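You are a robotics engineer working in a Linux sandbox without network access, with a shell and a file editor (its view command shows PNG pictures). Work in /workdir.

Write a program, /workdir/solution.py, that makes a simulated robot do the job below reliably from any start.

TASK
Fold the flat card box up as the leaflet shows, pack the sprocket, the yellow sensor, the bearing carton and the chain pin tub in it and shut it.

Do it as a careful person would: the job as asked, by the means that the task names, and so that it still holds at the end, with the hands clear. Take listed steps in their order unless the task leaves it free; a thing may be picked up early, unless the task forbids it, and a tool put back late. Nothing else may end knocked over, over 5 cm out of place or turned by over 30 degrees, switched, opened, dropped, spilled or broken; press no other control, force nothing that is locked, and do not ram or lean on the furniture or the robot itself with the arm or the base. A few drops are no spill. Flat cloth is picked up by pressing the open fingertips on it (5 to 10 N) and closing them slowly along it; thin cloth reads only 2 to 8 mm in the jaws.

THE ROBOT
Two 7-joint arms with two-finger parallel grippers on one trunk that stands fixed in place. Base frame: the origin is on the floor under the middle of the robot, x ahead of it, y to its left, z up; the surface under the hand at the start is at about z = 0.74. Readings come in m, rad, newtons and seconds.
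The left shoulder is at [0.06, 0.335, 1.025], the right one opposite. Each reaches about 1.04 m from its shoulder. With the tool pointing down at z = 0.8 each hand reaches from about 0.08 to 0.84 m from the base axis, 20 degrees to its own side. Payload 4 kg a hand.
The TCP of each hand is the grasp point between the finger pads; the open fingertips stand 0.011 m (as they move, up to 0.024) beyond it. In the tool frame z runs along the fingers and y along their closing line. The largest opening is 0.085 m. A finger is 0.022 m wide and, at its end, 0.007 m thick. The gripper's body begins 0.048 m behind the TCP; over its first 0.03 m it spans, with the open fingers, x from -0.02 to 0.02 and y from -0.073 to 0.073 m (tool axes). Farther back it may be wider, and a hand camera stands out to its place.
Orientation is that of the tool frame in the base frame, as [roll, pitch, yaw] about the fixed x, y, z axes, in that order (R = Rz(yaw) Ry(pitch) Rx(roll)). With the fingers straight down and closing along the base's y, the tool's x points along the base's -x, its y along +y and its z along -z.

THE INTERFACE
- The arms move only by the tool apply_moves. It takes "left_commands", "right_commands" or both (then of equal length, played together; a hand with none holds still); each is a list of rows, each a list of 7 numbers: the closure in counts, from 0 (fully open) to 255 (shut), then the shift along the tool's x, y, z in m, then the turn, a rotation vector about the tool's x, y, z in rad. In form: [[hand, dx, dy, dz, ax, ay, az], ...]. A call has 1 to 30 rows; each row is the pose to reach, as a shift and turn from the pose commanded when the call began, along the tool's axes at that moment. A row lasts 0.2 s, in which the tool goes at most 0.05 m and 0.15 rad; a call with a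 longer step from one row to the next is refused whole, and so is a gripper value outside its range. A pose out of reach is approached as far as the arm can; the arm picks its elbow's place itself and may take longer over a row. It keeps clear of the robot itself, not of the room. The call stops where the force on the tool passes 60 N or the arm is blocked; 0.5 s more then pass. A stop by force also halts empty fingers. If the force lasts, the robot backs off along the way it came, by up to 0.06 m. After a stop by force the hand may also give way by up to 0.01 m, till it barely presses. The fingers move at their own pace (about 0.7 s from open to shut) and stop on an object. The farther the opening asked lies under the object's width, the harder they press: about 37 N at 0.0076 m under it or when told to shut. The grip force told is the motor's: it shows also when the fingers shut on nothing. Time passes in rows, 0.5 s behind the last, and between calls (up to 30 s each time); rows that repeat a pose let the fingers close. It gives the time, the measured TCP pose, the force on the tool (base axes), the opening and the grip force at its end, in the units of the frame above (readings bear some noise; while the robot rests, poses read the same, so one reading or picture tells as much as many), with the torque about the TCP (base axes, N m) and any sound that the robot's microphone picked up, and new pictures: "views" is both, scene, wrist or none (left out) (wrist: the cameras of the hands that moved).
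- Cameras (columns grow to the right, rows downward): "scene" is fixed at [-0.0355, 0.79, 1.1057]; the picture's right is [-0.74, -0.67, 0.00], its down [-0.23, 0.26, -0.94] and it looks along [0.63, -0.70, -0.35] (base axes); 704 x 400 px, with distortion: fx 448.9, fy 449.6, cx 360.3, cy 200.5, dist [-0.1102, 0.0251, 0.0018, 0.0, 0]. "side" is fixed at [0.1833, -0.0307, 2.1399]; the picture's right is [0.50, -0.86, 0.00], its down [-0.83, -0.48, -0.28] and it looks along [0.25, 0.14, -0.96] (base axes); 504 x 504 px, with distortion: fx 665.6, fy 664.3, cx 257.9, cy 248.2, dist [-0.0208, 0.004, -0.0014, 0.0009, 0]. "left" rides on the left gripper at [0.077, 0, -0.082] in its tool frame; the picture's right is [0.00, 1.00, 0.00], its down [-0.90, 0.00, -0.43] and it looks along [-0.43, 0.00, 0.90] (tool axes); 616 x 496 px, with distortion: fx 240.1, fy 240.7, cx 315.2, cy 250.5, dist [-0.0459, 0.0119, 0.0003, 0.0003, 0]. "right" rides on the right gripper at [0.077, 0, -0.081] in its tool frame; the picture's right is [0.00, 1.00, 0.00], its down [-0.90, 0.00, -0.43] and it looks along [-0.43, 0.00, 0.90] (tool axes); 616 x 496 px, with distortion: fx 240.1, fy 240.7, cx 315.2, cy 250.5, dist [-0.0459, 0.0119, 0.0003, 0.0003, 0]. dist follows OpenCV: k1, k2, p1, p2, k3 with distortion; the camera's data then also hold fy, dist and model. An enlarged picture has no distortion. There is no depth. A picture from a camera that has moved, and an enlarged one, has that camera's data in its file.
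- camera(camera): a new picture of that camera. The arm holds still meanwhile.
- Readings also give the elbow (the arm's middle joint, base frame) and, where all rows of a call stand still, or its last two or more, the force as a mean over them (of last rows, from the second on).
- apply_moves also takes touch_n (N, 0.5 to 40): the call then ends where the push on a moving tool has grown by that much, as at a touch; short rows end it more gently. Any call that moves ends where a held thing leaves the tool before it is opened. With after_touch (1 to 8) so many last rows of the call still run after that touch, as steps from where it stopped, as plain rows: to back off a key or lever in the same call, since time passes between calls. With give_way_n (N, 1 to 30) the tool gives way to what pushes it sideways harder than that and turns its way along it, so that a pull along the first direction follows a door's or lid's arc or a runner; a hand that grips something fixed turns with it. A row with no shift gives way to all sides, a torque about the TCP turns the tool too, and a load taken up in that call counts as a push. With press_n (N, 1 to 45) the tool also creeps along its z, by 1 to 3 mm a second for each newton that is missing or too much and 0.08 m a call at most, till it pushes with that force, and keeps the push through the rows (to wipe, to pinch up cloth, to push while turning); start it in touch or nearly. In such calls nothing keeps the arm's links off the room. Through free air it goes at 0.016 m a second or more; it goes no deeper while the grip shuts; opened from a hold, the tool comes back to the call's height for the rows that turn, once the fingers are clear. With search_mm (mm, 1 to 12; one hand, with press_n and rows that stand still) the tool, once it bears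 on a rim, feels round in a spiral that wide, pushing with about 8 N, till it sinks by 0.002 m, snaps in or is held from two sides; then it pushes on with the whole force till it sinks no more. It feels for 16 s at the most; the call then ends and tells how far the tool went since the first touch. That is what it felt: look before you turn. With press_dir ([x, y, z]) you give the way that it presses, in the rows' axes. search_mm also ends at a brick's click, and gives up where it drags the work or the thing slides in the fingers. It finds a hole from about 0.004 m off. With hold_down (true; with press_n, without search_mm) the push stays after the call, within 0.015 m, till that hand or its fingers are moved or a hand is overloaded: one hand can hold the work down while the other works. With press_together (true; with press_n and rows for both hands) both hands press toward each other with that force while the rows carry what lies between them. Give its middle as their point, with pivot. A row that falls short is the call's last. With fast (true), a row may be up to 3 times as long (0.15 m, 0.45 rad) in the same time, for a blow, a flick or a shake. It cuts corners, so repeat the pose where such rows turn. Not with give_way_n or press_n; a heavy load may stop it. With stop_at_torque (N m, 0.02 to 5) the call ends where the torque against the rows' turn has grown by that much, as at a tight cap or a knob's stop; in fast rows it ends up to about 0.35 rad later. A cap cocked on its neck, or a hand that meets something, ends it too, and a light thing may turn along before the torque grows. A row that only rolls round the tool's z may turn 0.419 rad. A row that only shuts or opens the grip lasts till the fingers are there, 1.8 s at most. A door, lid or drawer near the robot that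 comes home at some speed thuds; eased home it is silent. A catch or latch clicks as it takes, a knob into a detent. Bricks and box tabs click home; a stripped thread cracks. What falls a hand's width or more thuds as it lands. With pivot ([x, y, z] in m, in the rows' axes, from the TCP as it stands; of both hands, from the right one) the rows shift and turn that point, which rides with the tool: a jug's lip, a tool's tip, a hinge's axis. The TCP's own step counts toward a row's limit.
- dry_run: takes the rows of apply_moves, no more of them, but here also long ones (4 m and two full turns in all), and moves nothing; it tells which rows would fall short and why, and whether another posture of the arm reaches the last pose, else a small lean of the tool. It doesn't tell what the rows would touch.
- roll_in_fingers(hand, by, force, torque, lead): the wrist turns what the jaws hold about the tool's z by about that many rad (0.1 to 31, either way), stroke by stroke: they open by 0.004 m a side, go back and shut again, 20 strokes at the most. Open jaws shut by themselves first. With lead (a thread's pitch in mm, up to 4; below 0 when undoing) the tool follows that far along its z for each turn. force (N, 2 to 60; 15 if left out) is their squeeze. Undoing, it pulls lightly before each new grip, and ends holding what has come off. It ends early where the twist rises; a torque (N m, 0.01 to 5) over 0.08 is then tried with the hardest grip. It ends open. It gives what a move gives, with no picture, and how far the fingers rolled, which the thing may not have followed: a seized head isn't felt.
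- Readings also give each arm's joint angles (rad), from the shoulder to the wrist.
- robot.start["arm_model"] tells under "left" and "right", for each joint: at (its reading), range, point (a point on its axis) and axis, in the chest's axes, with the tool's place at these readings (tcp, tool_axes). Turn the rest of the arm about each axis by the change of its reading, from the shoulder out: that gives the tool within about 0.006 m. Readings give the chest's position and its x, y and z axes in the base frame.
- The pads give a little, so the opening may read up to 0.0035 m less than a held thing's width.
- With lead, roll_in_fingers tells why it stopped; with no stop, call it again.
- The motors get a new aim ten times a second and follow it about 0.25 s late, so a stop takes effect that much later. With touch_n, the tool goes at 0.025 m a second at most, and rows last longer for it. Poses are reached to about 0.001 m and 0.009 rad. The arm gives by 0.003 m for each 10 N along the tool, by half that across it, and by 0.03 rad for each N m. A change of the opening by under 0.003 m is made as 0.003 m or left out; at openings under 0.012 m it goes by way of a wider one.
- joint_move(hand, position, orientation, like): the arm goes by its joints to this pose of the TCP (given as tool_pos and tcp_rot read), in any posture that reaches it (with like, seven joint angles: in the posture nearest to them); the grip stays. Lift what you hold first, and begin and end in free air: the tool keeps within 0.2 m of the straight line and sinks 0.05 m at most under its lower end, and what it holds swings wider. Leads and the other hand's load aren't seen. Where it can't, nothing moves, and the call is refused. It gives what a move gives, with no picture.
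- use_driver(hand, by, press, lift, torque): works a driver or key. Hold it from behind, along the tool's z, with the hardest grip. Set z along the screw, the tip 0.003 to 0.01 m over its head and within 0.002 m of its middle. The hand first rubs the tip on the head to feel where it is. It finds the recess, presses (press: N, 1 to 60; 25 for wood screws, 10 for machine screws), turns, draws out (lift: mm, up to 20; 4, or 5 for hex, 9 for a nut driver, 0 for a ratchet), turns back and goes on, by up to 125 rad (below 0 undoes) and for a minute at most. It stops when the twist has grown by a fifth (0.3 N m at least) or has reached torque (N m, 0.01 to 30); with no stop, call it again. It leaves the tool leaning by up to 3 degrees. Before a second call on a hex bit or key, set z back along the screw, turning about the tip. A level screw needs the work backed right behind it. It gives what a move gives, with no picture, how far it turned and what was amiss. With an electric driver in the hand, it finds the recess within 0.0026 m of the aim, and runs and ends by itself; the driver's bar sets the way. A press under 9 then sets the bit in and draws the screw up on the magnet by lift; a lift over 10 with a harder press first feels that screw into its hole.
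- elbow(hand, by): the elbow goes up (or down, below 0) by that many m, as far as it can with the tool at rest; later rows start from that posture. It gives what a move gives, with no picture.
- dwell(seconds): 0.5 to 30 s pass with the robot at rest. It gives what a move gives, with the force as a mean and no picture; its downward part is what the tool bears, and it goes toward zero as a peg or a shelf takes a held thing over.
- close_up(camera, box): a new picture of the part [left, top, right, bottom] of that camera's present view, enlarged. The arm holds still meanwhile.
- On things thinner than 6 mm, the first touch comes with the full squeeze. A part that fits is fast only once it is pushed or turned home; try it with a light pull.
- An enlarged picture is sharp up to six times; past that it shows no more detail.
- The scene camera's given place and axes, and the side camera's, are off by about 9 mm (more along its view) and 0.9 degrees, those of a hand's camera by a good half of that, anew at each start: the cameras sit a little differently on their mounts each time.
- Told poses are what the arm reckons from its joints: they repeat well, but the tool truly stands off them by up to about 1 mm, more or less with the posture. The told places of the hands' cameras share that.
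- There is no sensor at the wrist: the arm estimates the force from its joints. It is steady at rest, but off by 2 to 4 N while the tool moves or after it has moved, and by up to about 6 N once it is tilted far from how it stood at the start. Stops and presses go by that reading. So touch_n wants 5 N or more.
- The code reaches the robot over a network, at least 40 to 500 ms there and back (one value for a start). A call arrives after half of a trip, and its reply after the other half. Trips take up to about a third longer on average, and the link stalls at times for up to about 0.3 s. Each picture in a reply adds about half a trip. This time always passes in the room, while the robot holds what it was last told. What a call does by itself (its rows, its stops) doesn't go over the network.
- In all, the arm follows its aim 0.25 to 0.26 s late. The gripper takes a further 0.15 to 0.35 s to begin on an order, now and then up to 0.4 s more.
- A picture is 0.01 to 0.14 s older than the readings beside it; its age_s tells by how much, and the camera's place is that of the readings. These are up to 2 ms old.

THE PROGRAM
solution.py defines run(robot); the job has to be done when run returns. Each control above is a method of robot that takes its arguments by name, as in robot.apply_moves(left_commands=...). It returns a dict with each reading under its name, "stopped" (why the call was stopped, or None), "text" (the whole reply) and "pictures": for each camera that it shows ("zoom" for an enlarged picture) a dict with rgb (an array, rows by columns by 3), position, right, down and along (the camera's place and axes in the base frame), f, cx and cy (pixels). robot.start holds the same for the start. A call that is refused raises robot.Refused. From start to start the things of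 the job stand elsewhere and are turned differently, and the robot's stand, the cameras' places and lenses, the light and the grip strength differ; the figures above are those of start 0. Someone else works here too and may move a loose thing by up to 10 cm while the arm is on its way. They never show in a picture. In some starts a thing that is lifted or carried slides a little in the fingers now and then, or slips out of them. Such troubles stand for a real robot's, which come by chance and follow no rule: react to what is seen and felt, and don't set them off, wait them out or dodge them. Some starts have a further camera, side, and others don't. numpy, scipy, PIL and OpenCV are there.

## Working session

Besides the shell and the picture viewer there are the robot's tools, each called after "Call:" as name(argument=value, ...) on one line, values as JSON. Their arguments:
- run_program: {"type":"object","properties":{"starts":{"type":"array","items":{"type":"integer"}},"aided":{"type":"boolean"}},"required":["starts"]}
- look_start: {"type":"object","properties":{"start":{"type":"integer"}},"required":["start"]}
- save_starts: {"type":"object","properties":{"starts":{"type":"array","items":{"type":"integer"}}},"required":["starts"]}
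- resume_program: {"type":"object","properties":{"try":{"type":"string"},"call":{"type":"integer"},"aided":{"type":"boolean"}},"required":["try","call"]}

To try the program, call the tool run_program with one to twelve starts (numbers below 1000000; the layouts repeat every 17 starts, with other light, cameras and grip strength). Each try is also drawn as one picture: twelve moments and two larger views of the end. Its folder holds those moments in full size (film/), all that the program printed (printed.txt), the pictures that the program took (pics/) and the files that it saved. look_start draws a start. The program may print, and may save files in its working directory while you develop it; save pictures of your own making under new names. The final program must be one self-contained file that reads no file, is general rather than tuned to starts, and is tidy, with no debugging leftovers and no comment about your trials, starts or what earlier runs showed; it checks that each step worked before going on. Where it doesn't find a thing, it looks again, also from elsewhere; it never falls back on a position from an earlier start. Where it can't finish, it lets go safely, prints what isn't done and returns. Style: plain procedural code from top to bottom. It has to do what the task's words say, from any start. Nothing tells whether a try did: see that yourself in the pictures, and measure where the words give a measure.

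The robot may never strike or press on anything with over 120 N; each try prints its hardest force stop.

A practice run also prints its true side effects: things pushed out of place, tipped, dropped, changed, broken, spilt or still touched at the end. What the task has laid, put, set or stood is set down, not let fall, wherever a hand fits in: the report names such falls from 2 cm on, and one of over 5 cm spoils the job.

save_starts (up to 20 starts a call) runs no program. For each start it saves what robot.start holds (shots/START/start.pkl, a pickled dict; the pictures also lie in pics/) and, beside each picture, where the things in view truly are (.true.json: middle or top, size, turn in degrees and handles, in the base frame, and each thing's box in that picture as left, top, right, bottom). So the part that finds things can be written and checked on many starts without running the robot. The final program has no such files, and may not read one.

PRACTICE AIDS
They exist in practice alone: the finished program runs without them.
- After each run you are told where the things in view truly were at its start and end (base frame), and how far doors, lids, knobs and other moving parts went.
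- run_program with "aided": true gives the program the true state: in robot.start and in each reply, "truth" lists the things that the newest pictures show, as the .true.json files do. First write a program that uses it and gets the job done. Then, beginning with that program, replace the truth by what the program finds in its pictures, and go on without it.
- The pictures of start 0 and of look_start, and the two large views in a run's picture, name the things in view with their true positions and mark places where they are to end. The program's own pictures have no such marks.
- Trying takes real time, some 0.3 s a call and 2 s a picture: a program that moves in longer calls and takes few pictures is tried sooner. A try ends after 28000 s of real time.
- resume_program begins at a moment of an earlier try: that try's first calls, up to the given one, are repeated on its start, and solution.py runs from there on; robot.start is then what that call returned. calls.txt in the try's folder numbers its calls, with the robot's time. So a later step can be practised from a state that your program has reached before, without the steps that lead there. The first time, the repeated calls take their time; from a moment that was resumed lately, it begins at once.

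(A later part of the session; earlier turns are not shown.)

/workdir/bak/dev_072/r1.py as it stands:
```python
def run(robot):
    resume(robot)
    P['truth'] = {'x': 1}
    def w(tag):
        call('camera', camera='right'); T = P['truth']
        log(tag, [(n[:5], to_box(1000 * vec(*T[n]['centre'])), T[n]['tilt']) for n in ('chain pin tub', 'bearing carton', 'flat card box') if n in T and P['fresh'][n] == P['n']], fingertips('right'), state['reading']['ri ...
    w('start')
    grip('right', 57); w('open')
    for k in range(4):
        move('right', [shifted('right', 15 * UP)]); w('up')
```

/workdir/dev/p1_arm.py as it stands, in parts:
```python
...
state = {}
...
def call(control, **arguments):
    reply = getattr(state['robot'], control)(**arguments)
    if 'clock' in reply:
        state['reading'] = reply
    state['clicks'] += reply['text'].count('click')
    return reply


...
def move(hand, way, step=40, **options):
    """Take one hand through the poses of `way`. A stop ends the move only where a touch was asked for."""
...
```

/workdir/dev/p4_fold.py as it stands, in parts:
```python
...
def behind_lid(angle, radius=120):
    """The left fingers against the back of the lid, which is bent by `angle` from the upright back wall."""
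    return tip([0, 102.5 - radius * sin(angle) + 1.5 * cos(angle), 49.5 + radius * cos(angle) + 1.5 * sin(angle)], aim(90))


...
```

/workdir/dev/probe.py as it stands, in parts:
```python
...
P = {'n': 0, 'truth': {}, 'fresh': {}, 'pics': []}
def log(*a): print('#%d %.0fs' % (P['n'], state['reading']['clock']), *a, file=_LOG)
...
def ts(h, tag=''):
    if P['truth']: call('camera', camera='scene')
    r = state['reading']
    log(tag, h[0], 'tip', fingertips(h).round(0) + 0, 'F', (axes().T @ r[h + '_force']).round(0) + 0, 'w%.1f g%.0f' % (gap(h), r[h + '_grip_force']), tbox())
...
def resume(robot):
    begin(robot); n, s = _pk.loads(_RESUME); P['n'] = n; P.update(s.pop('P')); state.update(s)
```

```bash
cd /workdir && cat dev/p3_table.py; cat dev/probe.py dev/r1.py
```

```text
# ---------------------------------------------------------------- looking round

TRIES = 4
XS, YS = np.arange(100, 1000, 5), np.arange(-700, 900, 5)


def overhead(x, y, height, spin=0, lean=0):
    """The pose of an open hand over a place given in the base frame."""
    return tip(to_box([x, y, TABLE + height]), axes().T @ aim(spin, lean, 180), OPEN)


def stand_aside(hand):
    rise(hand, 250 if state['angles'].get('back wall', 0) > 10 else CLEAR)
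    move(hand, [overhead(400, 480 if hand == 'left' else -250, 250)])


def note_parts(views):
    """Keep the straightest sighting of each part and return the names of those seen."""
    sightings = sorted((item for view in views for item in find_parts(view).items()), key=lambda item: -item[1][2])
    state['parts'].update(sightings)
    return {name for name, _ in sightings}


def survey(hands, wanted):
    """Look over the table from above, and again from other places till the box and the wanted parts are found."""
    for hand in hands:
        stand_aside(hand)
    for shift in (0, 70, -70):
        views = []
        for x, lean in ((330, 0), (570, 10)):
            for hand in hands:
                y = (300 if hand == 'left' else -180) + shift
                move(hand, [overhead(x - shift / 2, y, 280 - abs(shift) / 2, lean=lean)])
                views.append(look(hand))
        if (len(hands) == 1 or find_box(views)) and note_parts(views) >= set(wanted):
            for hand in hands:
                stand_aside(hand)
            return views
    raise RuntimeError('the box or a part cannot be found')


def calibrate(hand, views):
    """Find how a hand's camera sits on its mount, from pictures of the blank taken with the wrist spun both ways."""
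    views = [view for view in views if view['hand'] == hand]
    middle = to_base([0, 70 if hand == 'left' else -10, 0])
    for spin, shift in ((0, (-40, 0)), (80, (0, -40)), (-75, (0, 50))):
        reach = middle[:2] + shift - SHOULDER[hand][:2]
        x, y = SHOULDER[hand][:2] + reach * min(1, 640 / np.linalg.norm(reach))
        move(hand, [overhead(x, y, 150, spin)])
        views.append(look(hand))
    state['mount'][hand] = np.zeros(6)
    return fit(views, spans=(14, 8, 4, 3), mount=hand) > 120 and not any(misplaced(view) for view in views)


def inspect(hand, v, *creases, u=-45, height=205):
    """Look down on the box from over `v`, find where it stands and measure the named creases.

    Returns False if the box had gone elsewhere and had to be sought.
    """
    rise(hand)
    move(hand, [tip([u, v, height], aim(), OPEN)])
    view = state['view'] = look(hand)
    state['loose'] |= set(creases)
    for spans in ((8, 4), (4, 3)):
        for crease in creases:
            state['angles'][crease] = likeliest_angle(view, crease, range(0, 112, 4))
        agreeing = fit([view], sorted(state['loose']), spans)
    if agreeing > 20 and not misplaced(view):
        return True
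    survey(HANDS, ())
    return False


def free_room(views):
    """For each cell of the table's map, how far it is from the table's edge and from things that are not of the job."""
    card, table = map_of(views, XS, YS)
    bare = cv2.morphologyEx((table > card).astype(np.uint8), cv2.MORPH_OPEN, np.ones((5, 5), np.uint8))
    cells = ground(XS, YS)
    ours = over_blank(cells, 15)
    for place, _, _ in state['parts'].values():
        ours |= np.linalg.norm(cells - to_box(place), axis=-1) < 55
    labels = cv2.connectedComponents(bare | ours)[1]
    largest = bare & (labels == np.bincount(labels[bare > 0]).argmax())
    top = cv2.fillConvexPoly(np.zeros_like(bare), cv2.convexHull(cv2.findNonZero(largest)), 1)
    free = cv2.morphologyEx(top & (bare | ours), cv2.MORPH_CLOSE, np.ones((5, 5), np.uint8))
    return 5 * cv2.distanceTransform(np.pad(free, 1), cv2.DIST_L2, 5)[1:-1, 1:-1]


def over_blank(places, margin):
    """Whether places in the box's frame lie within `margin` of the rectangle round the flat blank."""
    return (abs(places[..., 0]) < 140 + margin) & (abs(places[..., 1] - 78) < 273 + margin)


# ---------------------------------------------------------------- moving the parts

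def in_box(place):
    return abs(place[:2]).max() < 88


def carrying_height():
    return 65 if state['angles'] else 35


def holds(name):
    return any(abs(gap('right') - size) < 9 for size in PARTS[name][:2])


def grasp(name):
    """The part's place, the spin that keeps the jaws level and clear of its neighbours and the walls, and its size in the jaws."""
    width, length, _, is_round = PARTS[name]
    place, yaw, _ = state['parts'][name]
    place, across = to_box(place), yaw - state['frame'][2] + 90
    choices = [(across + turned, length if turned % 180 else width)
               for turned in range(-540, 540, 15 if is_round else 90) if -70 <= across + turned < 110]
    others = [to_box(other[0]) for other_name, other in state['parts'].items() if other_name != name]

    def merit(choice):
        spin, size = choice
        fingers = [place + side * (size / 2 + 15) * vec(-sin(spin), cos(spin), 0) for side in (-1, 1)]
        room = [np.linalg.norm(finger - other) - 30 for finger in fingers for other in others]
        room += [(88 - abs(finger).max()) * (1 if in_box(place) else -1) for finger in fingers if state['angles']]
        return min(*room, 20) - abs(spin) / 30 - size / 4 - 30 * abs(reaching('right', place, spin)[2, 1])

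    return place, *max(choices, key=merit)


def grasp_pose(name, place, spin, height, opening):
    """The pose in which the jaws, once they are on the part, hold it deep and with its foot at `height` over `place`."""
    width = PARTS[name][0]
    rotation = reaching('right', vec(*place[:2], 0), spin)
    corner = 11 * abs(rotation[2, 0]) + (width / 2 + 7) * abs(rotation[2, 1])
    return *tip([*place[:2], height + corner + 1], rotation, width)[:2], opening


def approach(name):
    """Bring the open right hand over a part, wherever it is now."""
    hand = 'right'
    for _ in range(2 * TRIES):
        place, spin, _ = grasp(name)
        rise(hand, 70)
        for pose in (grasp_pose(name, place, spin, 72, OPEN), tip(place + [-40, 0, 190], reaching(hand, place + 190 * UP), OPEN)):
            move(hand, [pose])
            if name in note_parts([look(hand)]):
                if np.linalg.norm(grasp(name)[0] - place) < 10:
                    return
                break
        else:
            survey([hand], [name])
    raise RuntimeError(f'the {name} cannot be found')


def pick(name, place, spin, size):
    """Take a part and lift it. Tells whether the right hand holds it."""
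    hand = 'right'
    low = 54 if state['angles'] else 36
    move(hand, [grasp_pose(name, place, spin, height, size + 20) for height in (72, low, low)])
    if move(hand, [grasp_pose(name, place, spin, CARD * in_box(place), size + 20)], touch_n=8)['stopped']:
        return False
    grip(hand, 0)
    if holds(name):
        move(hand, [shifted(hand, carrying_height() * UP)], step=25)
    return holds(name)


def put(name, place, spin):
    """Take the held part to `place` and lower it by touch. Tells whether it got down, and lifts it again if not.

    It goes into the box straight across the front wall, so that it is over a wall as little as can be.
    """
    hand, floor = 'right', CARD * in_box(place)
    here = fingertips(hand)
    entry = [(here[0], min(here[1], -135)), (place[0], -135)] if in_box(place) and not in_box(here) else []
    way = [grasp_pose(name, point, spin, carrying_height(), 0) for point in entry + [place]]
    move(hand, way, step=25)
    if not holds(name):
        return False
    move(hand, [grasp_pose(name, place, spin, floor, 0)], step=4, touch_n=7)
    if fingertips(hand)[2] > floor + 15:
        move(hand, way[-1:], step=25)
        return False
    state['parts'][name] = (to_base(place), 0, 0)
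    return holds(name)


def carry(name, spot, spin):
    """Move a part to `spot`, or back if something is in the way there. Tells whether it was set down and is seen on the spot."""
    hand = 'right'
    approach(name)
    origin, first_spin, size = grasp(name)
    arrived = pick(name, origin, first_spin, size) and put(name, spot, spin)
    if not arrived and holds(name):
        put(name, origin, first_spin)
    grip(hand, max(size, gap(hand)) + 9)
    rise(hand)
    move(hand, [tip(spot + [-50, 0, 150], reaching(hand, spot + 150 * UP), OPEN)])
    return name in note_parts([look(hand)]) and arrived and np.linalg.norm(to_box(state['parts'][name][0]) - spot) < 12


# ---------------------------------------------------------------- making room

def room_at(room, places):
    return room[np.searchsorted(XS[:-1], places[..., 0]), np.searchsorted(YS[:-1], places[..., 1])]


def work_place(room):
    """Where the blank is to lie, square to the robot: on the table, off the leaflet and in reach of both hands."""
    middles = np.stack(np.meshgrid(np.arange(400, 600, 5), np.arange(0, 200, 5), [TABLE]), axis=-1).reshape(-1, 3)
    corners = [(-135, -147), (-135, 143), (-125, 290), (0, -200), (165, -147), (165, 0), (165, 143), (150, 235), (135, 290), (80, 350)]
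    cramped = sum(np.maximum(0, 20 - room_at(room, middles + [u, v, 0])) for u, v in corners)
    spans = [np.linalg.norm(middles + [u, v, HAND_LENGTH] - SHOULDER[hand], axis=1)
             for hand, u, v in (('left', -146, 235), ('left', 157, 10), ('right', 120, -35))]
    strain = np.maximum(0, np.maximum(ARM_SPAN[0] - 10 - np.min(spans, axis=0), np.max(spans, axis=0) - ARM_SPAN[1]))
    cost = cramped + 3 * strain + np.linalg.norm(middles - [480, 130, TABLE], axis=1) / 10
    return vec(*middles[cost.argmin(), :2], 0)


def slide_path(goal):
    """The frames that the blank goes through: first a turn about its middle, then straight to `goal`."""
    middle, yaw = to_base([0, 78, 0])[:2], state['frame'][2]
    frames = [vec(*(middle - 78 * vec(-sin(angle), cos(angle))), angle) for angle in np.linspace(yaw, goal[2], 2 + int(abs(yaw - goal[2]) / 3))]
    return frames + list(np.linspace(frames[-1], goal, 2 + int(np.linalg.norm(goal - frames[-1]) / 12)))


def in_the_way(places, goal, margin=0):
    """Whether parts at these places in the base frame would be met by the sliding blank or by the hands that fold it."""
    def within(frame, distance):
        return over_blank(to_box(places, frame), distance + margin)

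    return np.any([within(frame, 45) for frame in slide_path(goal)] + [within(goal, 75)], axis=0)


def clear_parts(room, goal):
    """Set the parts that are in the way aside, each on the nearest free spot."""
    cells = to_base(ground(XS, YS))
    reach = np.linalg.norm(cells[..., :2] - SHOULDER['right'][:2], axis=-1)
    for _ in range(len(PARTS) + TRIES):
        blocking = [name for name in PARTS if in_the_way(state['parts'][name][0], goal)]
        if not blocking:
            return
        name = min(blocking, key=lambda each: state['parts'][each][0][1])
        spacing = np.min([np.linalg.norm(cells - state['parts'][other][0], axis=-1) for other in PARTS if other != name], axis=0)
        cost = np.linalg.norm(cells - state['parts'][name][0], axis=-1) + 20 * np.maximum(0, 100 - spacing)
        cost[(room < 55) | (reach < 290) | (reach > 660) | in_the_way(cells, goal, 20)] = np.inf
        if np.isinf(cost).all():
            raise RuntimeError(f'there is no free spot for the {name}')
        carry(name, to_box(cells.reshape(-1, 3)[cost.argmin()]), 0)
    raise RuntimeError('the parts could not be cleared away from the blank')


def slide_blank(room, goal):
    """Press the two ends of the blank, where the table bears them, and slide it toward `goal`."""
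    ends = {'left': (235,), 'right': (-10,)} if state['angles'] else {'left': (325, 290, 250, 200), 'right': (-160, -115, -60)}
    path, touches = slide_path(goal), {}
    for hand in HANDS:
        spot = max((vec(u, v, 0) for v in ends[hand] for u in (0, 55, -55)), key=lambda end: min(20, room_at(room, to_base(end))))
        rotation = reaching(hand, spot, frames=path)
        touches[hand] = spot + (11 * abs(rotation[2, 0]) + 6 * abs(rotation[2, 1]) - 3.5) * UP, rotation
        rise(hand)
        move(hand, [tip(spot + CLEAR * UP, rotation), tip(spot + 18 * UP, rotation)])
    for hand in HANDS:
        move(hand, [tip(*touches[hand])], step=5)
    poses = {hand: [] for hand in HANDS}
    for frame in path:
        set_frame(*frame)
        for hand in HANDS:
            poses[hand].append(tip(*touches[hand]))
    for first in range(0, len(path), 30):
        reply = play({hand: poses[hand][first:first + 30] for hand in HANDS})
        if reply['stopped'] or reply['short']:
            break
    for hand in HANDS:
        rise(hand)


def bring_into_place():
    """Clear the parts away and slide the card to the work place."""
    room, goal = state['room'], state['goal']
    for _ in range(2 * TRIES):
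        clear_parts(room, goal)
        if (abs(state['frame'] - goal) < (6, 12, 2)).all():
            return
        slide_blank(room, goal)
        inspect('right', -20)
    raise RuntimeError('the card could not be slid into place')


def make_room():
    """Find everything, clear the parts away from the blank and bring it to where both hands can work on it."""
    get_ready()
    for _ in range(TRIES):
        views = survey(HANDS, PARTS)
        seen = calibrate('left', views)
        stand_aside('left')
        if seen and calibrate('right', views):
            break
    else:
        raise RuntimeError('the blank cannot be measured')
    note_parts(views)
    state['room'] = free_room(views)
    state['goal'] = work_place(state['room'])
    bring_into_place()


# ================================================================ DEV PROBE
import pickle as _pk, time as _tm
np.set_printoptions(precision=1, suppress=True, linewidth=200)
_LOG = open('log.txt', 'w', buffering=1)
P = {'n': 0, 'truth': {}, 'fresh': {}, 'pics': []}
def log(*a): print('#%d %.0fs' % (P['n'], state['reading']['clock']), *a, file=_LOG)
_call0 = call
_ST = open('states.pkl', 'wb', buffering=0)
def _dump(): _pk.dump((P['n'], {k: v for k, v in state.items() if k not in ('robot',)} | {'reading': {k: v for k, v in state['reading'].items() if k not in ('pictures', 'arm_model', 'truth')}} | {'P': {k: P[k] for k in ('truth', 'fresh')}}), _ST)
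def play(poses, _play=play, **options):
    _dump(); P['in'] = 1
    return _play(poses, **options)
def call(control, **arguments):
    if not P.pop('in', 0): _dump()
    r = _call0(control, **arguments)
    P['n'] += 1
    for t in r.get('truth') or []:
        n = t['name'].replace('flat card box ', '')
        if n in (*PARTS, 'flat card box', 'leaflet') and n in P['truth']:
            d = 1000 * (vec(*t['centre']) - P['truth'][n]['centre'])
            if np.linalg.norm(d) > 15: log('   moved', n, d.round(), 'since #%d' % P['fresh'][n])
        P['truth'][n] = t; P['fresh'][n] = P['n']
    extra = [l for l in r['text'].split('\n') if l.strip() and not l.startswith(('left_', 'right_', 'left joints', 'right joints', 'chest', 'clock', 'truth'))]
    if extra and control not in ('camera', 'close_up'): log('   says:', ' '.join(extra).replace('the commanded pose is now the measured one', '')[:150])
    if control == 'camera' and arguments['camera'] in HANDS:
        h = arguments['camera']
        P['pics'].append(dict(tag='', n=P['n'], hand=h, truth=dict(P['truth']), fresh=dict(P['fresh']), cam={k: v for k, v in r['pictures'][h].items() if k != 'rgb'},
                              state={k: _pk.loads(_pk.dumps(state[k])) for k in ('frame', 'angles', 'mount', 'parts')}))
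        _pk.dump(P['pics'], open('meta.pkl', 'wb'))
    return r
def _tn(n): return {'tuck': 'lid flap', 'floor': 'flat card box'}.get(n, n.replace('near', 'left').replace('far', 'right').replace(' wing', ' lid wing'))
def _ab(n): return ''.join(w[0] for w in n.split()).upper() if ' ' in n else n
def tbox():
    T = P['truth']; new = lambda n: P['fresh'].get(n, -9) >= P['n'] - 1
    if not T: return ''
    b = T.get('flat card box'); e = '?'
    if new('flat card box'): e = '%s y%.1f' % (to_box(1000 * vec(*b['centre']))[:2].round(0) + 0, b['yaw'] - state['frame'][2])
    ch = ''
    for n in PANELS:
        t = T.get(_tn(n))
        if t and 'now' in t and abs(t['now'] - P.setdefault('last', {}).get(n, 0)) > 0.7: P['last'][n] = t['now']; ch += ' %s=%.1f' % (_ab(n), t['now'])
    return 'err' + e + ' true:' + ch
def ts(h, tag=''):
    if P['truth']: call('camera', camera='scene')
    r = state['reading']
    log(tag, h[0], 'tip', fingertips(h).round(0) + 0, 'F', (axes().T @ r[h + '_force']).round(0) + 0, 'w%.1f g%.0f' % (gap(h), r[h + '_grip_force']), tbox())
def _wrap(name, fmt):
    f = globals().get(name)
    if f is None: return
    def g(*a, **k):
        try: r = f(*a, **k)
        except RuntimeError as e: log(name, 'RAISED', e); raise
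        log(name, fmt(r, *a, **k)); return r
    globals()[name] = g
def _perr(n):
    t = P['truth'].get(n)
    return '' if not t else 'vis err %s tilt %s' % ((state['parts'][n][0] - 1000 * vec(*t['centre']))[:2].round(0) + 0, t['tilt'])
_wrap('inspect', lambda r, h, v, *c, **k: '%s %s %s %s %s' % (h[0], 'ok' if r else 'LOST', state['frame'], ' '.join('%s~%.1f' % (_ab(n), state['angles'][n]) for n in c), tbox()))
_wrap('calibrate', lambda r, h, v: '%s %s %s %s %s' % (h[0], r, state['frame'], state['mount'][h], tbox()))
_wrap('survey', lambda r, *a: '%s %s' % (state['frame'], {n[:3]: p[0][:2].round().tolist() for n, p in state['parts'].items()}))
_wrap('work_place', lambda r, *a: r)
_wrap('put', lambda r, n, *a: '%s %s z%.1f' % (n, r, fingertips('right')[2]))
_wrap('pick', lambda r, n, *a: '%s %s w%.1f g%.0f %s' % (n, r, gap('right'), state['reading']['right_grip_force'], _perr(n)))
_wrap('carry', lambda r, n, spot, *a, **k: '%s %s to %s off %s %s' % (n, r, to_base(spot)[:2].round(), (to_box(state['parts'][n][0]) - spot)[:2].round(0) + 0, _perr(n)))
def resume(robot):
    begin(robot); n, s = _pk.loads(_RESUME); P['n'] = n; P.update(s.pop('P')); state.update(s)
def run(robot):
    resume(robot)
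    P['truth'] = {'x': 1}
    name = 'sprocket'
    def w(tag):
        call('camera', camera='right'); T = P['truth']; t = T[name]; p, R = measured('right')
        log(tag, 'in tool', (1000 * vec(*t['centre']) - p) @ R, 'tilt', t['tilt'], 'w%.1f' % gap('right'), 'lean %.0f' % np.degrees(np.arccos(-R[2, 2])))
    for k in range(6):
        approach(name)
        place, spin, size = grasp(name)
        ok = pick(name, place, spin, size); w('lifted')
        if k == 0: call('close_up', camera='right', box=[230, 250, 400, 390]); call('camera', camera='scene')
        if not ok:
            grip('right', 70); continue
        goal = to_box([690 + 30 * (k % 2), -100 + 40 * (k % 2), 740])
        move('right', [grasp_pose(name, goal, 45, 65, 0), grasp_pose(name, place, spin, 65, 0)], step=25); w('carried')
        put(name, place, spin); grip('right', 62); rise('right')
```

```bash
cd /workdir && ls runs/075_start145 runs/075_start145/film; cat runs/075_start145/printed.txt | tail; ./lg 075_start145 "." 1000 | tail -60
```

```text
runs/075_start145:
calls.txt
film
film.png
log.txt
meta.pkl
pics
printed.txt
solution.py
states.pkl

runs/075_start145/film:
00_0s.png
01_42s.png
02_80s.png
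03_113s.png
04_172s.png
05_245s.png
06_414s.png
07_584s.png
08_784s.png
09_921s.png
10_1078s.png
11_1196s.png
Trouble with shutting the box: the left hand could not finish a move (stopped in row 14 (left hand): the force on the tool passed its limit at 65 N (the readings are from after the stop); the commanded pose is now the measured one).
Trouble with shutting the box: the left hand could not finish a move (stopped in row 15 (left hand): the force on the tool passed its limit at 66 N (the readings are from after the stop); the commanded pose is now the measured one).
Not done: shutting the box.
#312 803s inspect l ok [500.1 140.7 0.2] tuck~-2.7 
#320 820s inspect l ok [500.8 139.7 0.2] tuck~8.8 
#323 836s held l tip [0 271 34] F [0 4 0] w56.9 g2 
#326 840s inspect l ok [501.1 140.3 0.3] tuck~63.9 
#334 854s inspect l ok [501.4 137.4 0.3] 
#336 861s pinch l tip [-84 237 23] F [-2 3 0] w2.9 g19 
#337 865s carry l tip [-83 99 147] F [2 1 -8] w3.2 g19 
#342 884s inspect l ok [504.6 140.2 0 ] BW~29.4 
#347 891s inspect r ok [500.2 137 -0.2] 
#353 902s pick sprocket True w52.4 g24 
#355 911s put sprocket True z0.4
#359 916s carry sprocket True to [461 175] off [-4 -2] 
#361 917s inspect r ok [499.8 137.2 -0.1] 
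#367 929s pick yellow sensor True w31.9 g24 
#369 937s put yellow sensor True z4.8
#373 942s carry yellow sensor True to [540 179] off [0 0] 
#375 943s inspect r ok [499.9 137.3 -0.1] 
#379 952s STOP 2 (right hand): touch
#379 952s pick bearing carton False w72.0 g1 
#383 958s carry bearing carton False to [466 101] off [15 -369] 
#385 960s inspect r ok [499.7 137.2 -0.2] 
#393 974s pick bearing carton True w52.0 g24 
#396 987s put bearing carton True z1.2
#400 994s carry bearing carton True to [466 101] off [-1 0] 
#402 996s inspect r ok [500 137 -0.1] 
#408 1009s pick chain pin tub True w46.8 g24 
#410 1018s put chain pin tub True z1.6
#414 1023s carry chain pin tub True to [540 103] off [1 2] 
#416 1024s inspect r ok [499.9 137.2 -0.1] 
#418 1026s inspect r ok [500.2 137.1 -0.4] 
#422 1043s shut 68 l tip [1 -9 97] F [0 1 1] w0.0 g14 
#424 1047s tuck r tip [0 -73 86] F [2 -2 -2] w0.0 g18 
#425 1050s in r tip [0 -77 63] F [1 1 -3] w0.0 g17 
#427 1053s STOP 5 (left hand): touch
#427 1053s down l tip [1 -15 78] F [-1 1 3] w0.0 g14 
#435 1076s inspect l ok [503.1 136.9 -0.4] 
#439 1083s inspect r ok [502.4 136.6 -0 ] 
#443 1100s shut 68 l tip [0 -8 96] F [0 -1 0] w0.0 g19 
#445 1104s tuck r tip [0 -69 86] F [1 2 -2] w0.0 g18 
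#446 1106s in r tip [1 -74 65] F [0 0 3] w0.0 g18 
#448 1110s down l tip [1 -18 54] F [-1 0 9] w0.0 g14 
#456 1133s inspect l ok [503.3 143.2 -0.3] 
#460 1142s inspect r ok [502.9 143.7 0.3] 
#464 1158s says: stops so far: 1, the hardest at 65 N stopped in row 14 (left hand): the force on the tool passed its limit at 65 N (the readings are from after the st
#465 1159s says: stops so far: 1, the hardest at 65 N
#466 1162s says: stops so far: 1, the hardest at 65 N
#467 1165s says: stops so far: 1, the hardest at 65 N
#468 1167s says: stops so far: 1, the hardest at 65 N
#469 1170s says: stops so far: 1, the hardest at 65 N
#470 1170s inspect r ok [505.7 133.7 0.1] 
#471 1174s says: stops so far: 1, the hardest at 65 N
#472 1178s says: stops so far: 1, the hardest at 65 N
#473 1183s says: stops so far: 1, the hardest at 65 N
#474 1186s says: stops so far: 2, the hardest at 66 N stopped in row 15 (left hand): the force on the tool passed its limit at 66 N (the readings are from after the st
#475 1188s says: stops so far: 2, the hardest at 66 N
#476 1192s says: stops so far: 2, the hardest at 66 N
#477 1194s says: stops so far: 2, the hardest at 66 N
#478 1196s says: stops so far: 2, the hardest at 66 N
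Trouble with shutting the box: the left hand could not finish a move (stopped in row 15 (left hand): the force on the tool passed its limit at 66 N (the readings are from after the stop); the commande
Not done: shutting the box.
```

```bash
cd /workdir && ls runs/075_start145/pics | tail -20; tail -65 runs/075_start145/calls.txt | cut -c1-120 | head -50; for r in 075_start136 075_start137 075_start139 075_start141 075_start143 072_start131 072_start121 064_start113; do echo $r; grep -E "shut 68|tuck r|in r|down l|BW~|tuck~" runs/$r/log.txt | sed 's/\[ */[/g; s/  */ /g; s/\. / /g; s/\.\]/]/g' | tail -7 | cut -c1-120; done
```

```text
455_right.json
455_right.png
457_right.json
457_right.png
468_right.json
468_right.png
470_right.json
470_right.png
472_right.json
472_right.png
489_left.json
489_left.png
494_right.json
494_right.png
511_left.json
511_left.png
516_right.json
516_right.png
526_right.json
526_right.png
414 1023.1 s camera
415 1024.5 s apply_moves
416 1024.7 s camera
417 1026.3 s apply_moves
418 1026.5 s camera
419 1030.2 s apply_moves
420 1035.1 s apply_moves
421 1038.8 s apply_moves
422 1043.3 s apply_moves
423 1044.6 s apply_moves
424 1047.1 s apply_moves
425 1049.5 s apply_moves
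426 1051.4 s apply_moves
427 1053.2 s apply_moves
428 1058.9 s dwell
429 1061.6 s apply_moves
430 1063.4 s apply_moves
431 1065.9 s apply_moves
432 1067.2 s apply_moves
433 1073.0 s dwell
434 1076.1 s apply_moves
435 1076.3 s camera
436 1077.7 s apply_moves
437 1080.6 s apply_moves
438 1083.3 s apply_moves
439 1083.6 s camera
440 1087.0 s apply_moves
441 1091.4 s apply_moves
442 1095.2 s apply_moves
443 1099.7 s apply_moves
444 1101.1 s apply_moves
445 1103.6 s apply_moves
446 1105.9 s apply_moves
447 1107.9 s apply_moves
448 1110.4 s apply_moves
449 1116.2 s dwell
450 1118.1 s apply_moves
451 1120.0 s apply_moves
452 1122.3 s apply_moves
453 1123.9 s apply_moves
454 1129.6 s dwell
455 1132.9 s apply_moves
456 1133.1 s camera
457 1134.5 s apply_moves
458 1138.1 s apply_moves
459 1141.5 s apply_moves
460 1141.7 s camera
461 1145.2 s apply_moves
462 1149.6 s apply_moves
463 1154.0 s apply_moves
075_start136
#275 641s inspect l ok [530.7 97.5 0.9] tuck~61.6 
#291 682s inspect l ok [536 98.8 1.4] BW~29.7 
#304 709s says: stopped in row 16 (right hand): the force on the tool changed by as much as was asked; the commanded pos
#358 809s shut 68 l tip [-1 -8 96] F [1 0 2] w0.0 g29 
#360 812s tuck r tip [1 -73 86] F [0 -5 1] w0.0 g32 
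#361 814s in r tip [0 -77 62] F [-1 -5 0] w0.0 g31 
#363 818s down l tip [-2 -18 51] F [0 -1 2] w0.0 g29 
075_start137
#304 753s inspect l ok [537.6 99.8 -1.4] BW~29.5 
#331 808s says: stopped in row 16 (right hand): the force on the tool changed by as much as was asked; the commanded pos
#359 861s says: stopped in row 15 (right hand): the held thing left the tool; 
#390 918s shut 68 l tip [-1 -8 96] F [2 1 -1] w0.0 g12 
#392 922s tuck r tip [0 -74 86] F [-1 -2 -4] w0.0 g18 
#393 924s in r tip [1 -78 63] F [1 1 -4] w0.0 g17 
#395 928s down l tip [0 -17 50] F [2 0 1] w0.0 g12 
075_start139
#332 771s inspect l ok [500.4 142.8 -0.9] tuck~9.1 
#338 789s inspect l ok [501.2 140.7 -0.9] tuck~61.0 
#354 830s inspect l ok [506.3 142.5 -0.7] BW~27.9 
#421 964s shut 68 l tip [-1 -9 96] F [3 1 2] w0.0 g10 
#423 967s tuck r tip [1 -74 86] F [-4 -3 -2] w0.0 g16 
#424 970s in r tip [1 -77 62] F [-4 -2 -2] w0.0 g16 
#426 974s down l tip [-1 -19 51] F [0 1 4] w0.0 g10 
075_start141
#267 621s inspect l ok [497.6 137.4 0.4] tuck~8.4 
#273 640s inspect l ok [500.7 135.8 0.9] tuck~59.0 
#289 683s inspect l ok [504.8 137.3 0.7] BW~30.6 
#357 819s shut 68 l tip [0 -7 95] F [0 2 2] w0.0 g23 
#359 823s tuck r tip [0 -73 85] F [-1 -4 1] w0.0 g23 
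#360 825s in r tip [0 -77 62] F [-1 -4 0] w0.0 g24 
#362 830s down l tip [-1 -16 49] F [2 0 4] w0.0 g24 
075_start143
#256 611s inspect l ok [534.8 99.6 0.9] tuck~11.3 
#262 630s inspect l ok [535.2 98 0.8] tuck~59.5 
#278 673s inspect l ok [540.2 99.4 1 ] BW~28.4 
#346 810s shut 68 l tip [0 -9 95] F [1 -1 2] w0.0 g23 
#348 814s tuck r tip [0 -73 85] F [-4 -4 0] w0.0 g26 
#349 816s in r tip [1 -77 61] F [-2 -3 0] w0.0 g27 
#351 821s down l tip [0 -18 51] F [0 -1 2] w0.0 g23 
072_start131
#302 731s inspect l ok [535.3 100.9 -0 ] tuck~9.0 
#308 752s inspect l ok [535.3 101.8 -0.1] tuck~65.6 
#324 795s inspect l ok [540.2 101.1 0.3] BW~30.4 
#391 930s shut 68 l tip [0 -7 94] F [2 1 1] w0.0 g11 
#393 934s tuck r tip [1 -75 86] F [-1 -4 1] w0.0 g16 
#394 937s in r tip [1 -78 62] F [0 -3 0] w0.0 g16 
#396 941s down l tip [0 -16 49] F [2 -1 0] w0.0 g11 
072_start121
#283 733s inspect l ok [501.1 143 -0.7] tuck~10.9 
#289 754s inspect l ok [501.9 141.5 -0.5] tuck~60.9 
#305 796s inspect l ok [506.5 143.4 -0.9] BW~26.5 
#372 930s shut 68 l tip [0 -9 96] F [-1 0 1] w0.0 g15 
#374 934s tuck r tip [0 -74 85] F [-1 -3 1] w0.0 g20 
#375 937s in r tip [0 -78 63] F [0 -4 -1] w0.0 g20 
#377 942s down l tip [0 -18 50] F [-1 -1 3] w0.0 g15 
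064_start113
#295 667s inspect l ok [481.9 113.6 1.8] tuck~59.5 
#311 709s inspect l ok [481 114.2 1 ] BW~32.1 
#370 800s says: stopped in row 5 (right hand): the force on the tool changed by as much as was asked; the commanded pose
#382 824s shut 68 l tip [-1 -8 97] F [-1 1 2] w0.0 g33 
#384 827s tuck r tip [0 -74 85] F [1 -3 4] w0.0 g25 
#385 829s in r tip [0 -77 63] F [1 -2 5] w0.0 g26 
#387 834s down l tip [0 -18 51] F [0 -1 4] w0.0 g33 
```

```bash
cd /workdir && ls runs/075_start145/pics | grep png | tail -8; python3 -c "
from PIL import Image
fs=['470_right','472_right','489_left','494_right','511_left','516_right']
im=Image.new('RGB',(616*3,496*2))
for i,f in enumerate(fs): im.paste(Image.open(f'runs/075_start145/pics/{f}.png'),(616*(i%3),496*(i//3)))
im.save('tmp/m.png')"
```

```text
468_right.png
470_right.png
472_right.png
489_left.png
494_right.png
511_left.png
516_right.png
526_right.png
```

View /workdir/tmp/m.png

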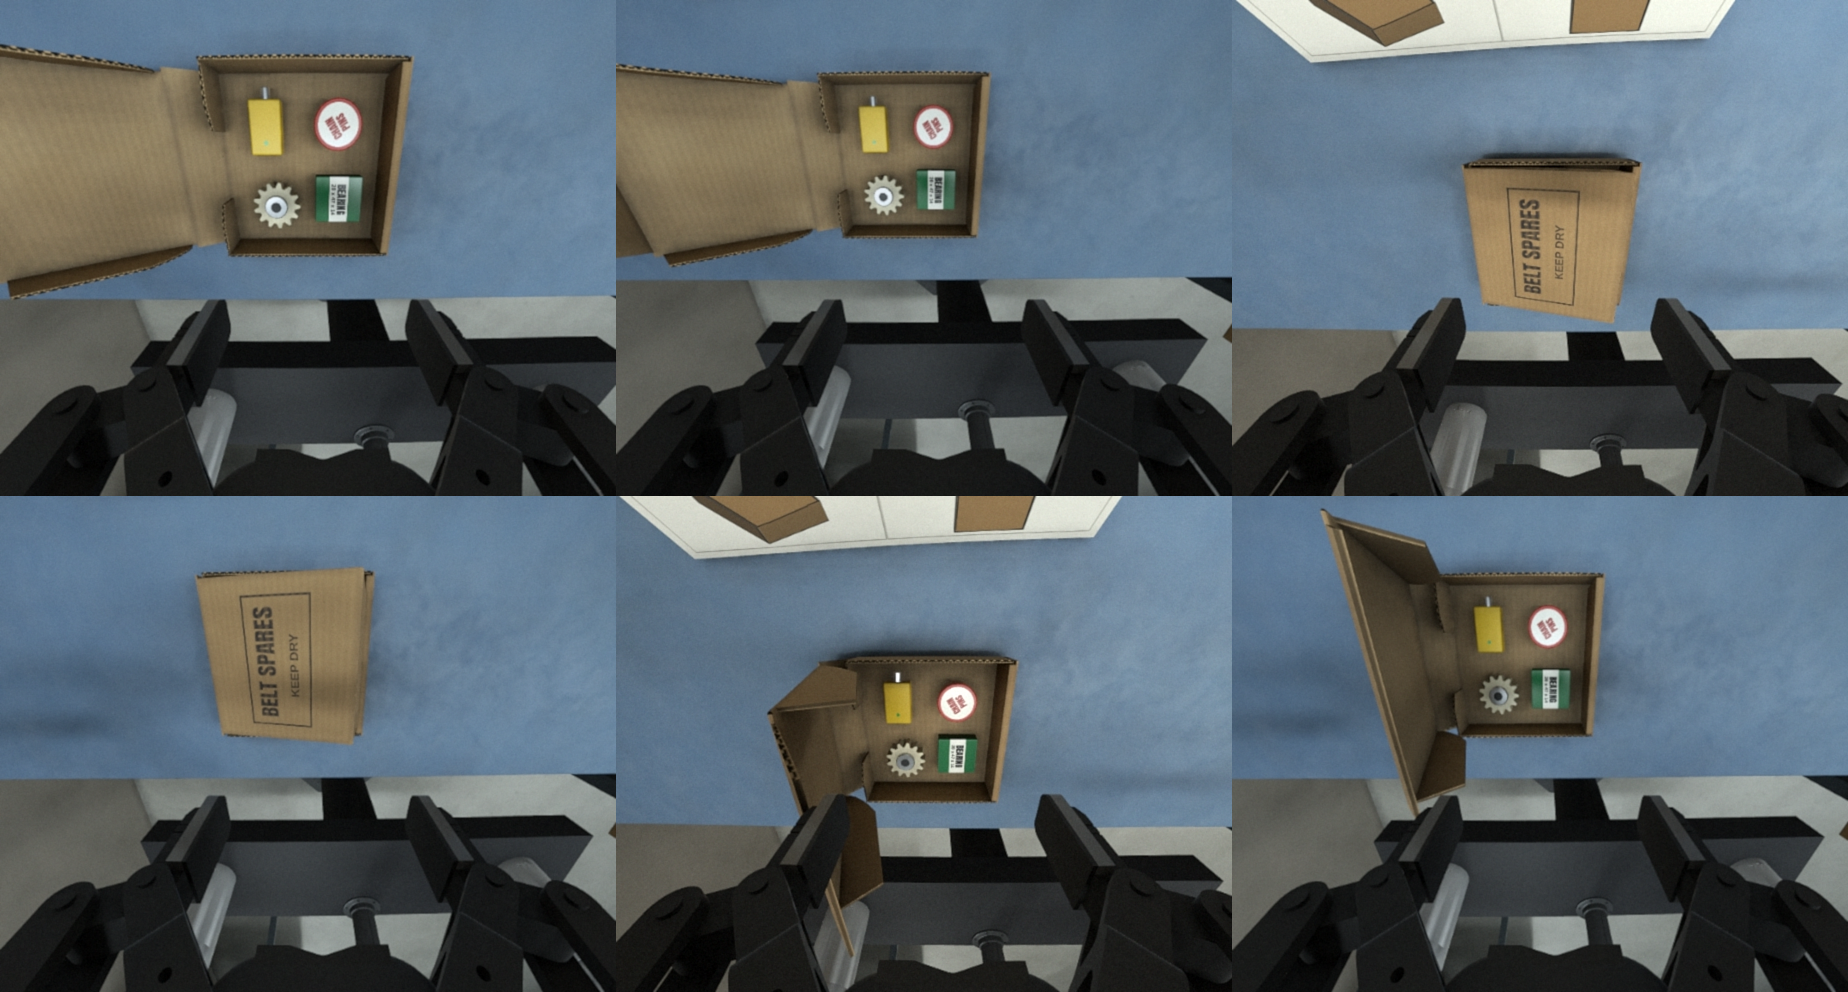

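```bash
cd /workdir && cat > dev/r1.py <<'E'
def run(robot):
    resume(robot)
    P['truth'] = {'x': 1}
    ts('left', 'start')
    log(state['frame'], state['angles'])
    for a in (79, 80, 81, 82, 83, 84, 86, 88, 90.6):
        r = move('left', [behind_lid(a)], step=4, touch_n=20)
        ts('left', 'down %s' % a)
        if r['stopped']:
            call('camera', camera='right'); call('close_up', camera='scene', box=[250,100,600,350])
E
./mk 075_start145 426
```

```text
ok
```

Call:
resume_program(try="075_start145", call=426, aided=true)

```text
start 145: the program ran to its end; ended at 1064 s after 19 calls; force stops 0; side effects: spares box lid is still touched; picture: runs/076_start145/film.png
truly, at the start (base frame, m): flat card box middle [0.483, 0.163, 0.741], turned 24.0 degrees; sprocket middle [0.518, -0.147, 0.752], turned 112.0 degrees; flat card box inside top [0.482, 0.165, 0.743], turned 24.0 degrees; yellow sensor middle [0.571, -0.069, 0.75], turned -80.0 degrees; bearing carton middle [0.48, -0.268, 0.75], turned 56.0 degrees; chain pin tub middle [0.654, -0.276, 0.753], turned -14.0 degrees; flat card box right side middle [0.589, 0.21, 0.741], turned to 0.0 degrees (shut 90.0, open 0.0); flat card box front wall middle [0.529, 0.057, 0.741], turned to -0.0 degrees (shut 90.0, open 0.0); flat card box wall top middle [0.54, 0.032, 0.741], turned to -0.0 degrees (shut 90.0, open 0.0); flat card box right front ear middle [0.636, 0.102, 0.741], turned to -0.0 degrees (shut 90.0, open 0.0); flat card box back wall middle [0.436, 0.269, 0.741], turned to -0.0 degrees (shut 90.0, open 0.0); flat card box left side middle [0.377, 0.117, 0.741], turned to 0.0 degrees (shut 90.0, open 0.0); flat card box inner wall middle [0.551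, 0.008, 0.741], turned to 0.0 degrees (shut 90.0, open 0.0); flat card box right back ear middle [0.542, 0.315, 0.741], turned to 0.0 degrees (shut 90.0, open 0.0); flat card box left front ear middle [0.424, 0.009, 0.741], turned to -0.0 degrees (shut 90.0, open 0.0); leaflet middle [0.801, 0.19, 0.873], turned -88.0 degrees
truly, at the end (base frame, m): flat card box middle [0.503, 0.137, 0.741], turned 0.0 degrees; sprocket middle [0.459, 0.172, 0.755], turned 157.0 degrees; flat card box inside top [0.503, 0.139, 0.743], turned 0.0 degrees; yellow sensor middle [0.547, 0.177, 0.753], turned -91.0 degrees; bearing carton middle [0.467, 0.1, 0.753], turned 179.0 degrees; chain pin tub middle [0.544, 0.104, 0.756], turned 32.0 degrees; flat card box lid middle [0.503, 0.146, 0.808], turned to 79.9 degrees (shut 90.0, open 0.0); flat card box lid flap middle [0.502, 0.058, 0.808], turned to 89.7 degrees (shut 90.0, open 0.0); flat card box wall top middle [0.502, 0.049, 0.789], turned to 95.1 degrees (shut 90.0, open 0.0); flat card box front wall middle [0.502, 0.045, 0.766], turned to 89.4 degrees (shut 90.0, open 0.0); flat card box inner wall middle [0.502, 0.052, 0.765], turned to 85.4 degrees (shut 90.0, open 0.0); flat card box left front ear middle [0.44, 0.049, 0.766], turned to 89.6 degrees (shut 90.0, open 0.0); flat card box left lid wing middle [0.416, 0.139, 0.791], turned to 89.6 degrees (shut 90.0, open 0.0); flat card box right lid wing middle [0.588, 0.139, 0.791], turned to 95.0 degrees (shut 90.0, open 0.0); flat card box right front ear middle [0.565, 0.048, 0.766], turned to 89.6 degrees (shut 90.0, open 0.0); flat card box left side middle [0.411, 0.138, 0.766], turned to 89.7 degrees (shut 90.0, open 0.0)
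truly, parts that move: flat card box right side turns from 90 (shut) to 0 (open) degrees: 0 at the start, 0 to 142.6 on the way, 89.1 at the end; flat card box front wall turns from 90 (shut) to 0 (open) degrees: -0 at the start, -0.1 to 90.6 on the way, 89.4 at the end; flat card box wall top turns from 90 (shut) to 0 (open) degrees: -0 at the start, -0.2 to 95.1 on the way, 95.1 at the end; flat card box right front ear turns from 90 (shut) to 0 (open) degrees: -0 at the start, -18.3 to 159.6 on the way, 89.6 at the end; flat card box back wall turns from 90 (shut) to 0 (open) degrees: -0 at the start, -1.8 to 78.4 on the way, 31.9 at the end; flat card box left side turns from 90 (shut) to 0 (open) degrees: 0 at the start, 0 to 146.4 on the way, 89.7 at the end; flat card box inner wall turns from 90 (shut) to 0 (open) degrees: 0 at the start, 0 to 129.7 on the way, 85.4 at the end; flat card box right back ear turns from 90 (shut) to 0 (open) degrees: 0 at the start, -18.3 to 157.1 on the way, 89.6 at the end
```

```bash
cd /workdir && ./lg 076; ls runs/076_start145/pics | tail -12
```

```text
== runs/076_start145
#427 1051s start l tip [1 -15 78] F [-1 1 4] w0.0 g14 err[2 1] y0.4 true: FW=89.4 WT=88.8 IW=90.3 lid=80.8 tuck=88.3 NS=89.1 NFE=89.6 NW=89.6 FFE=89.6 FW=95.0
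#427 1051s [500.2 137.1 -0.4] {'near side': 90, 'near back ear': 90, 'near front ear': 90, 'far side': 90, 'far back ear': 90, 'far front ear': 90, 'front wall': 90, 'inner wall': 90, 'wall top': 90, 
#429 1053s down 79 l tip [1 -15 78] F [-2 3 8] w0.0 g14 err[2 1] y0.4 true:
#431 1054s down 80 l tip [1 -15 78] F [-3 4 12] w0.0 g14 err[2 1] y0.4 true:
#433 1055s down 81 l tip [1 -15 77] F [-4 4 16] w0.0 g15 err[2 1] y0.4 true:
#435 1057s down 82 l tip [1 -15 78] F [-5 6 20] w0.0 g14 err[2 0] y0.4 true: tuck=89.1
#437 1058s down 83 l tip [1 -15 77] F [-6 6 23] w0.0 g14 err[2 0] y0.4 true:
#439 1059s down 84 l tip [1 -16 77] F [-7 7 28] w0.0 g14 err[2 0] y0.4 true: lid=79.8
#441 1061s down 86 l tip [1 -16 77] F [-9 9 35] w0.0 g14 err[2 0] y0.4 true: WT=90.2
#443 1062s down 88 l tip [2 -16 77] F [-12 10 43] w0.0 g14 err[2 0] y0.4 true: WT=91.6 IW=89.0
#445 1064s down 90.6 l tip [2 -16 77] F [-14 11 52] w0.0 g14 err[3 0] y0.4 true: WT=94.9 IW=85.7 tuck=89.8
490_scene.json
490_scene.png
492_scene.json
492_scene.png
494_scene.json
494_scene.png
496_scene.json
496_scene.png
498_scene.json
498_scene.png
500_scene.json
500_scene.png
```

```bash
cd /workdir && python3 -c "
from PIL import Image
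im=Image.open('runs/076_start145/film.png'); print(im.size)
a=Image.open('runs/076_start145/pics/494_scene.png'); print(a.size); a.save('tmp/m.png')"
```

```text
(1280, 1000)
(704, 400)
```

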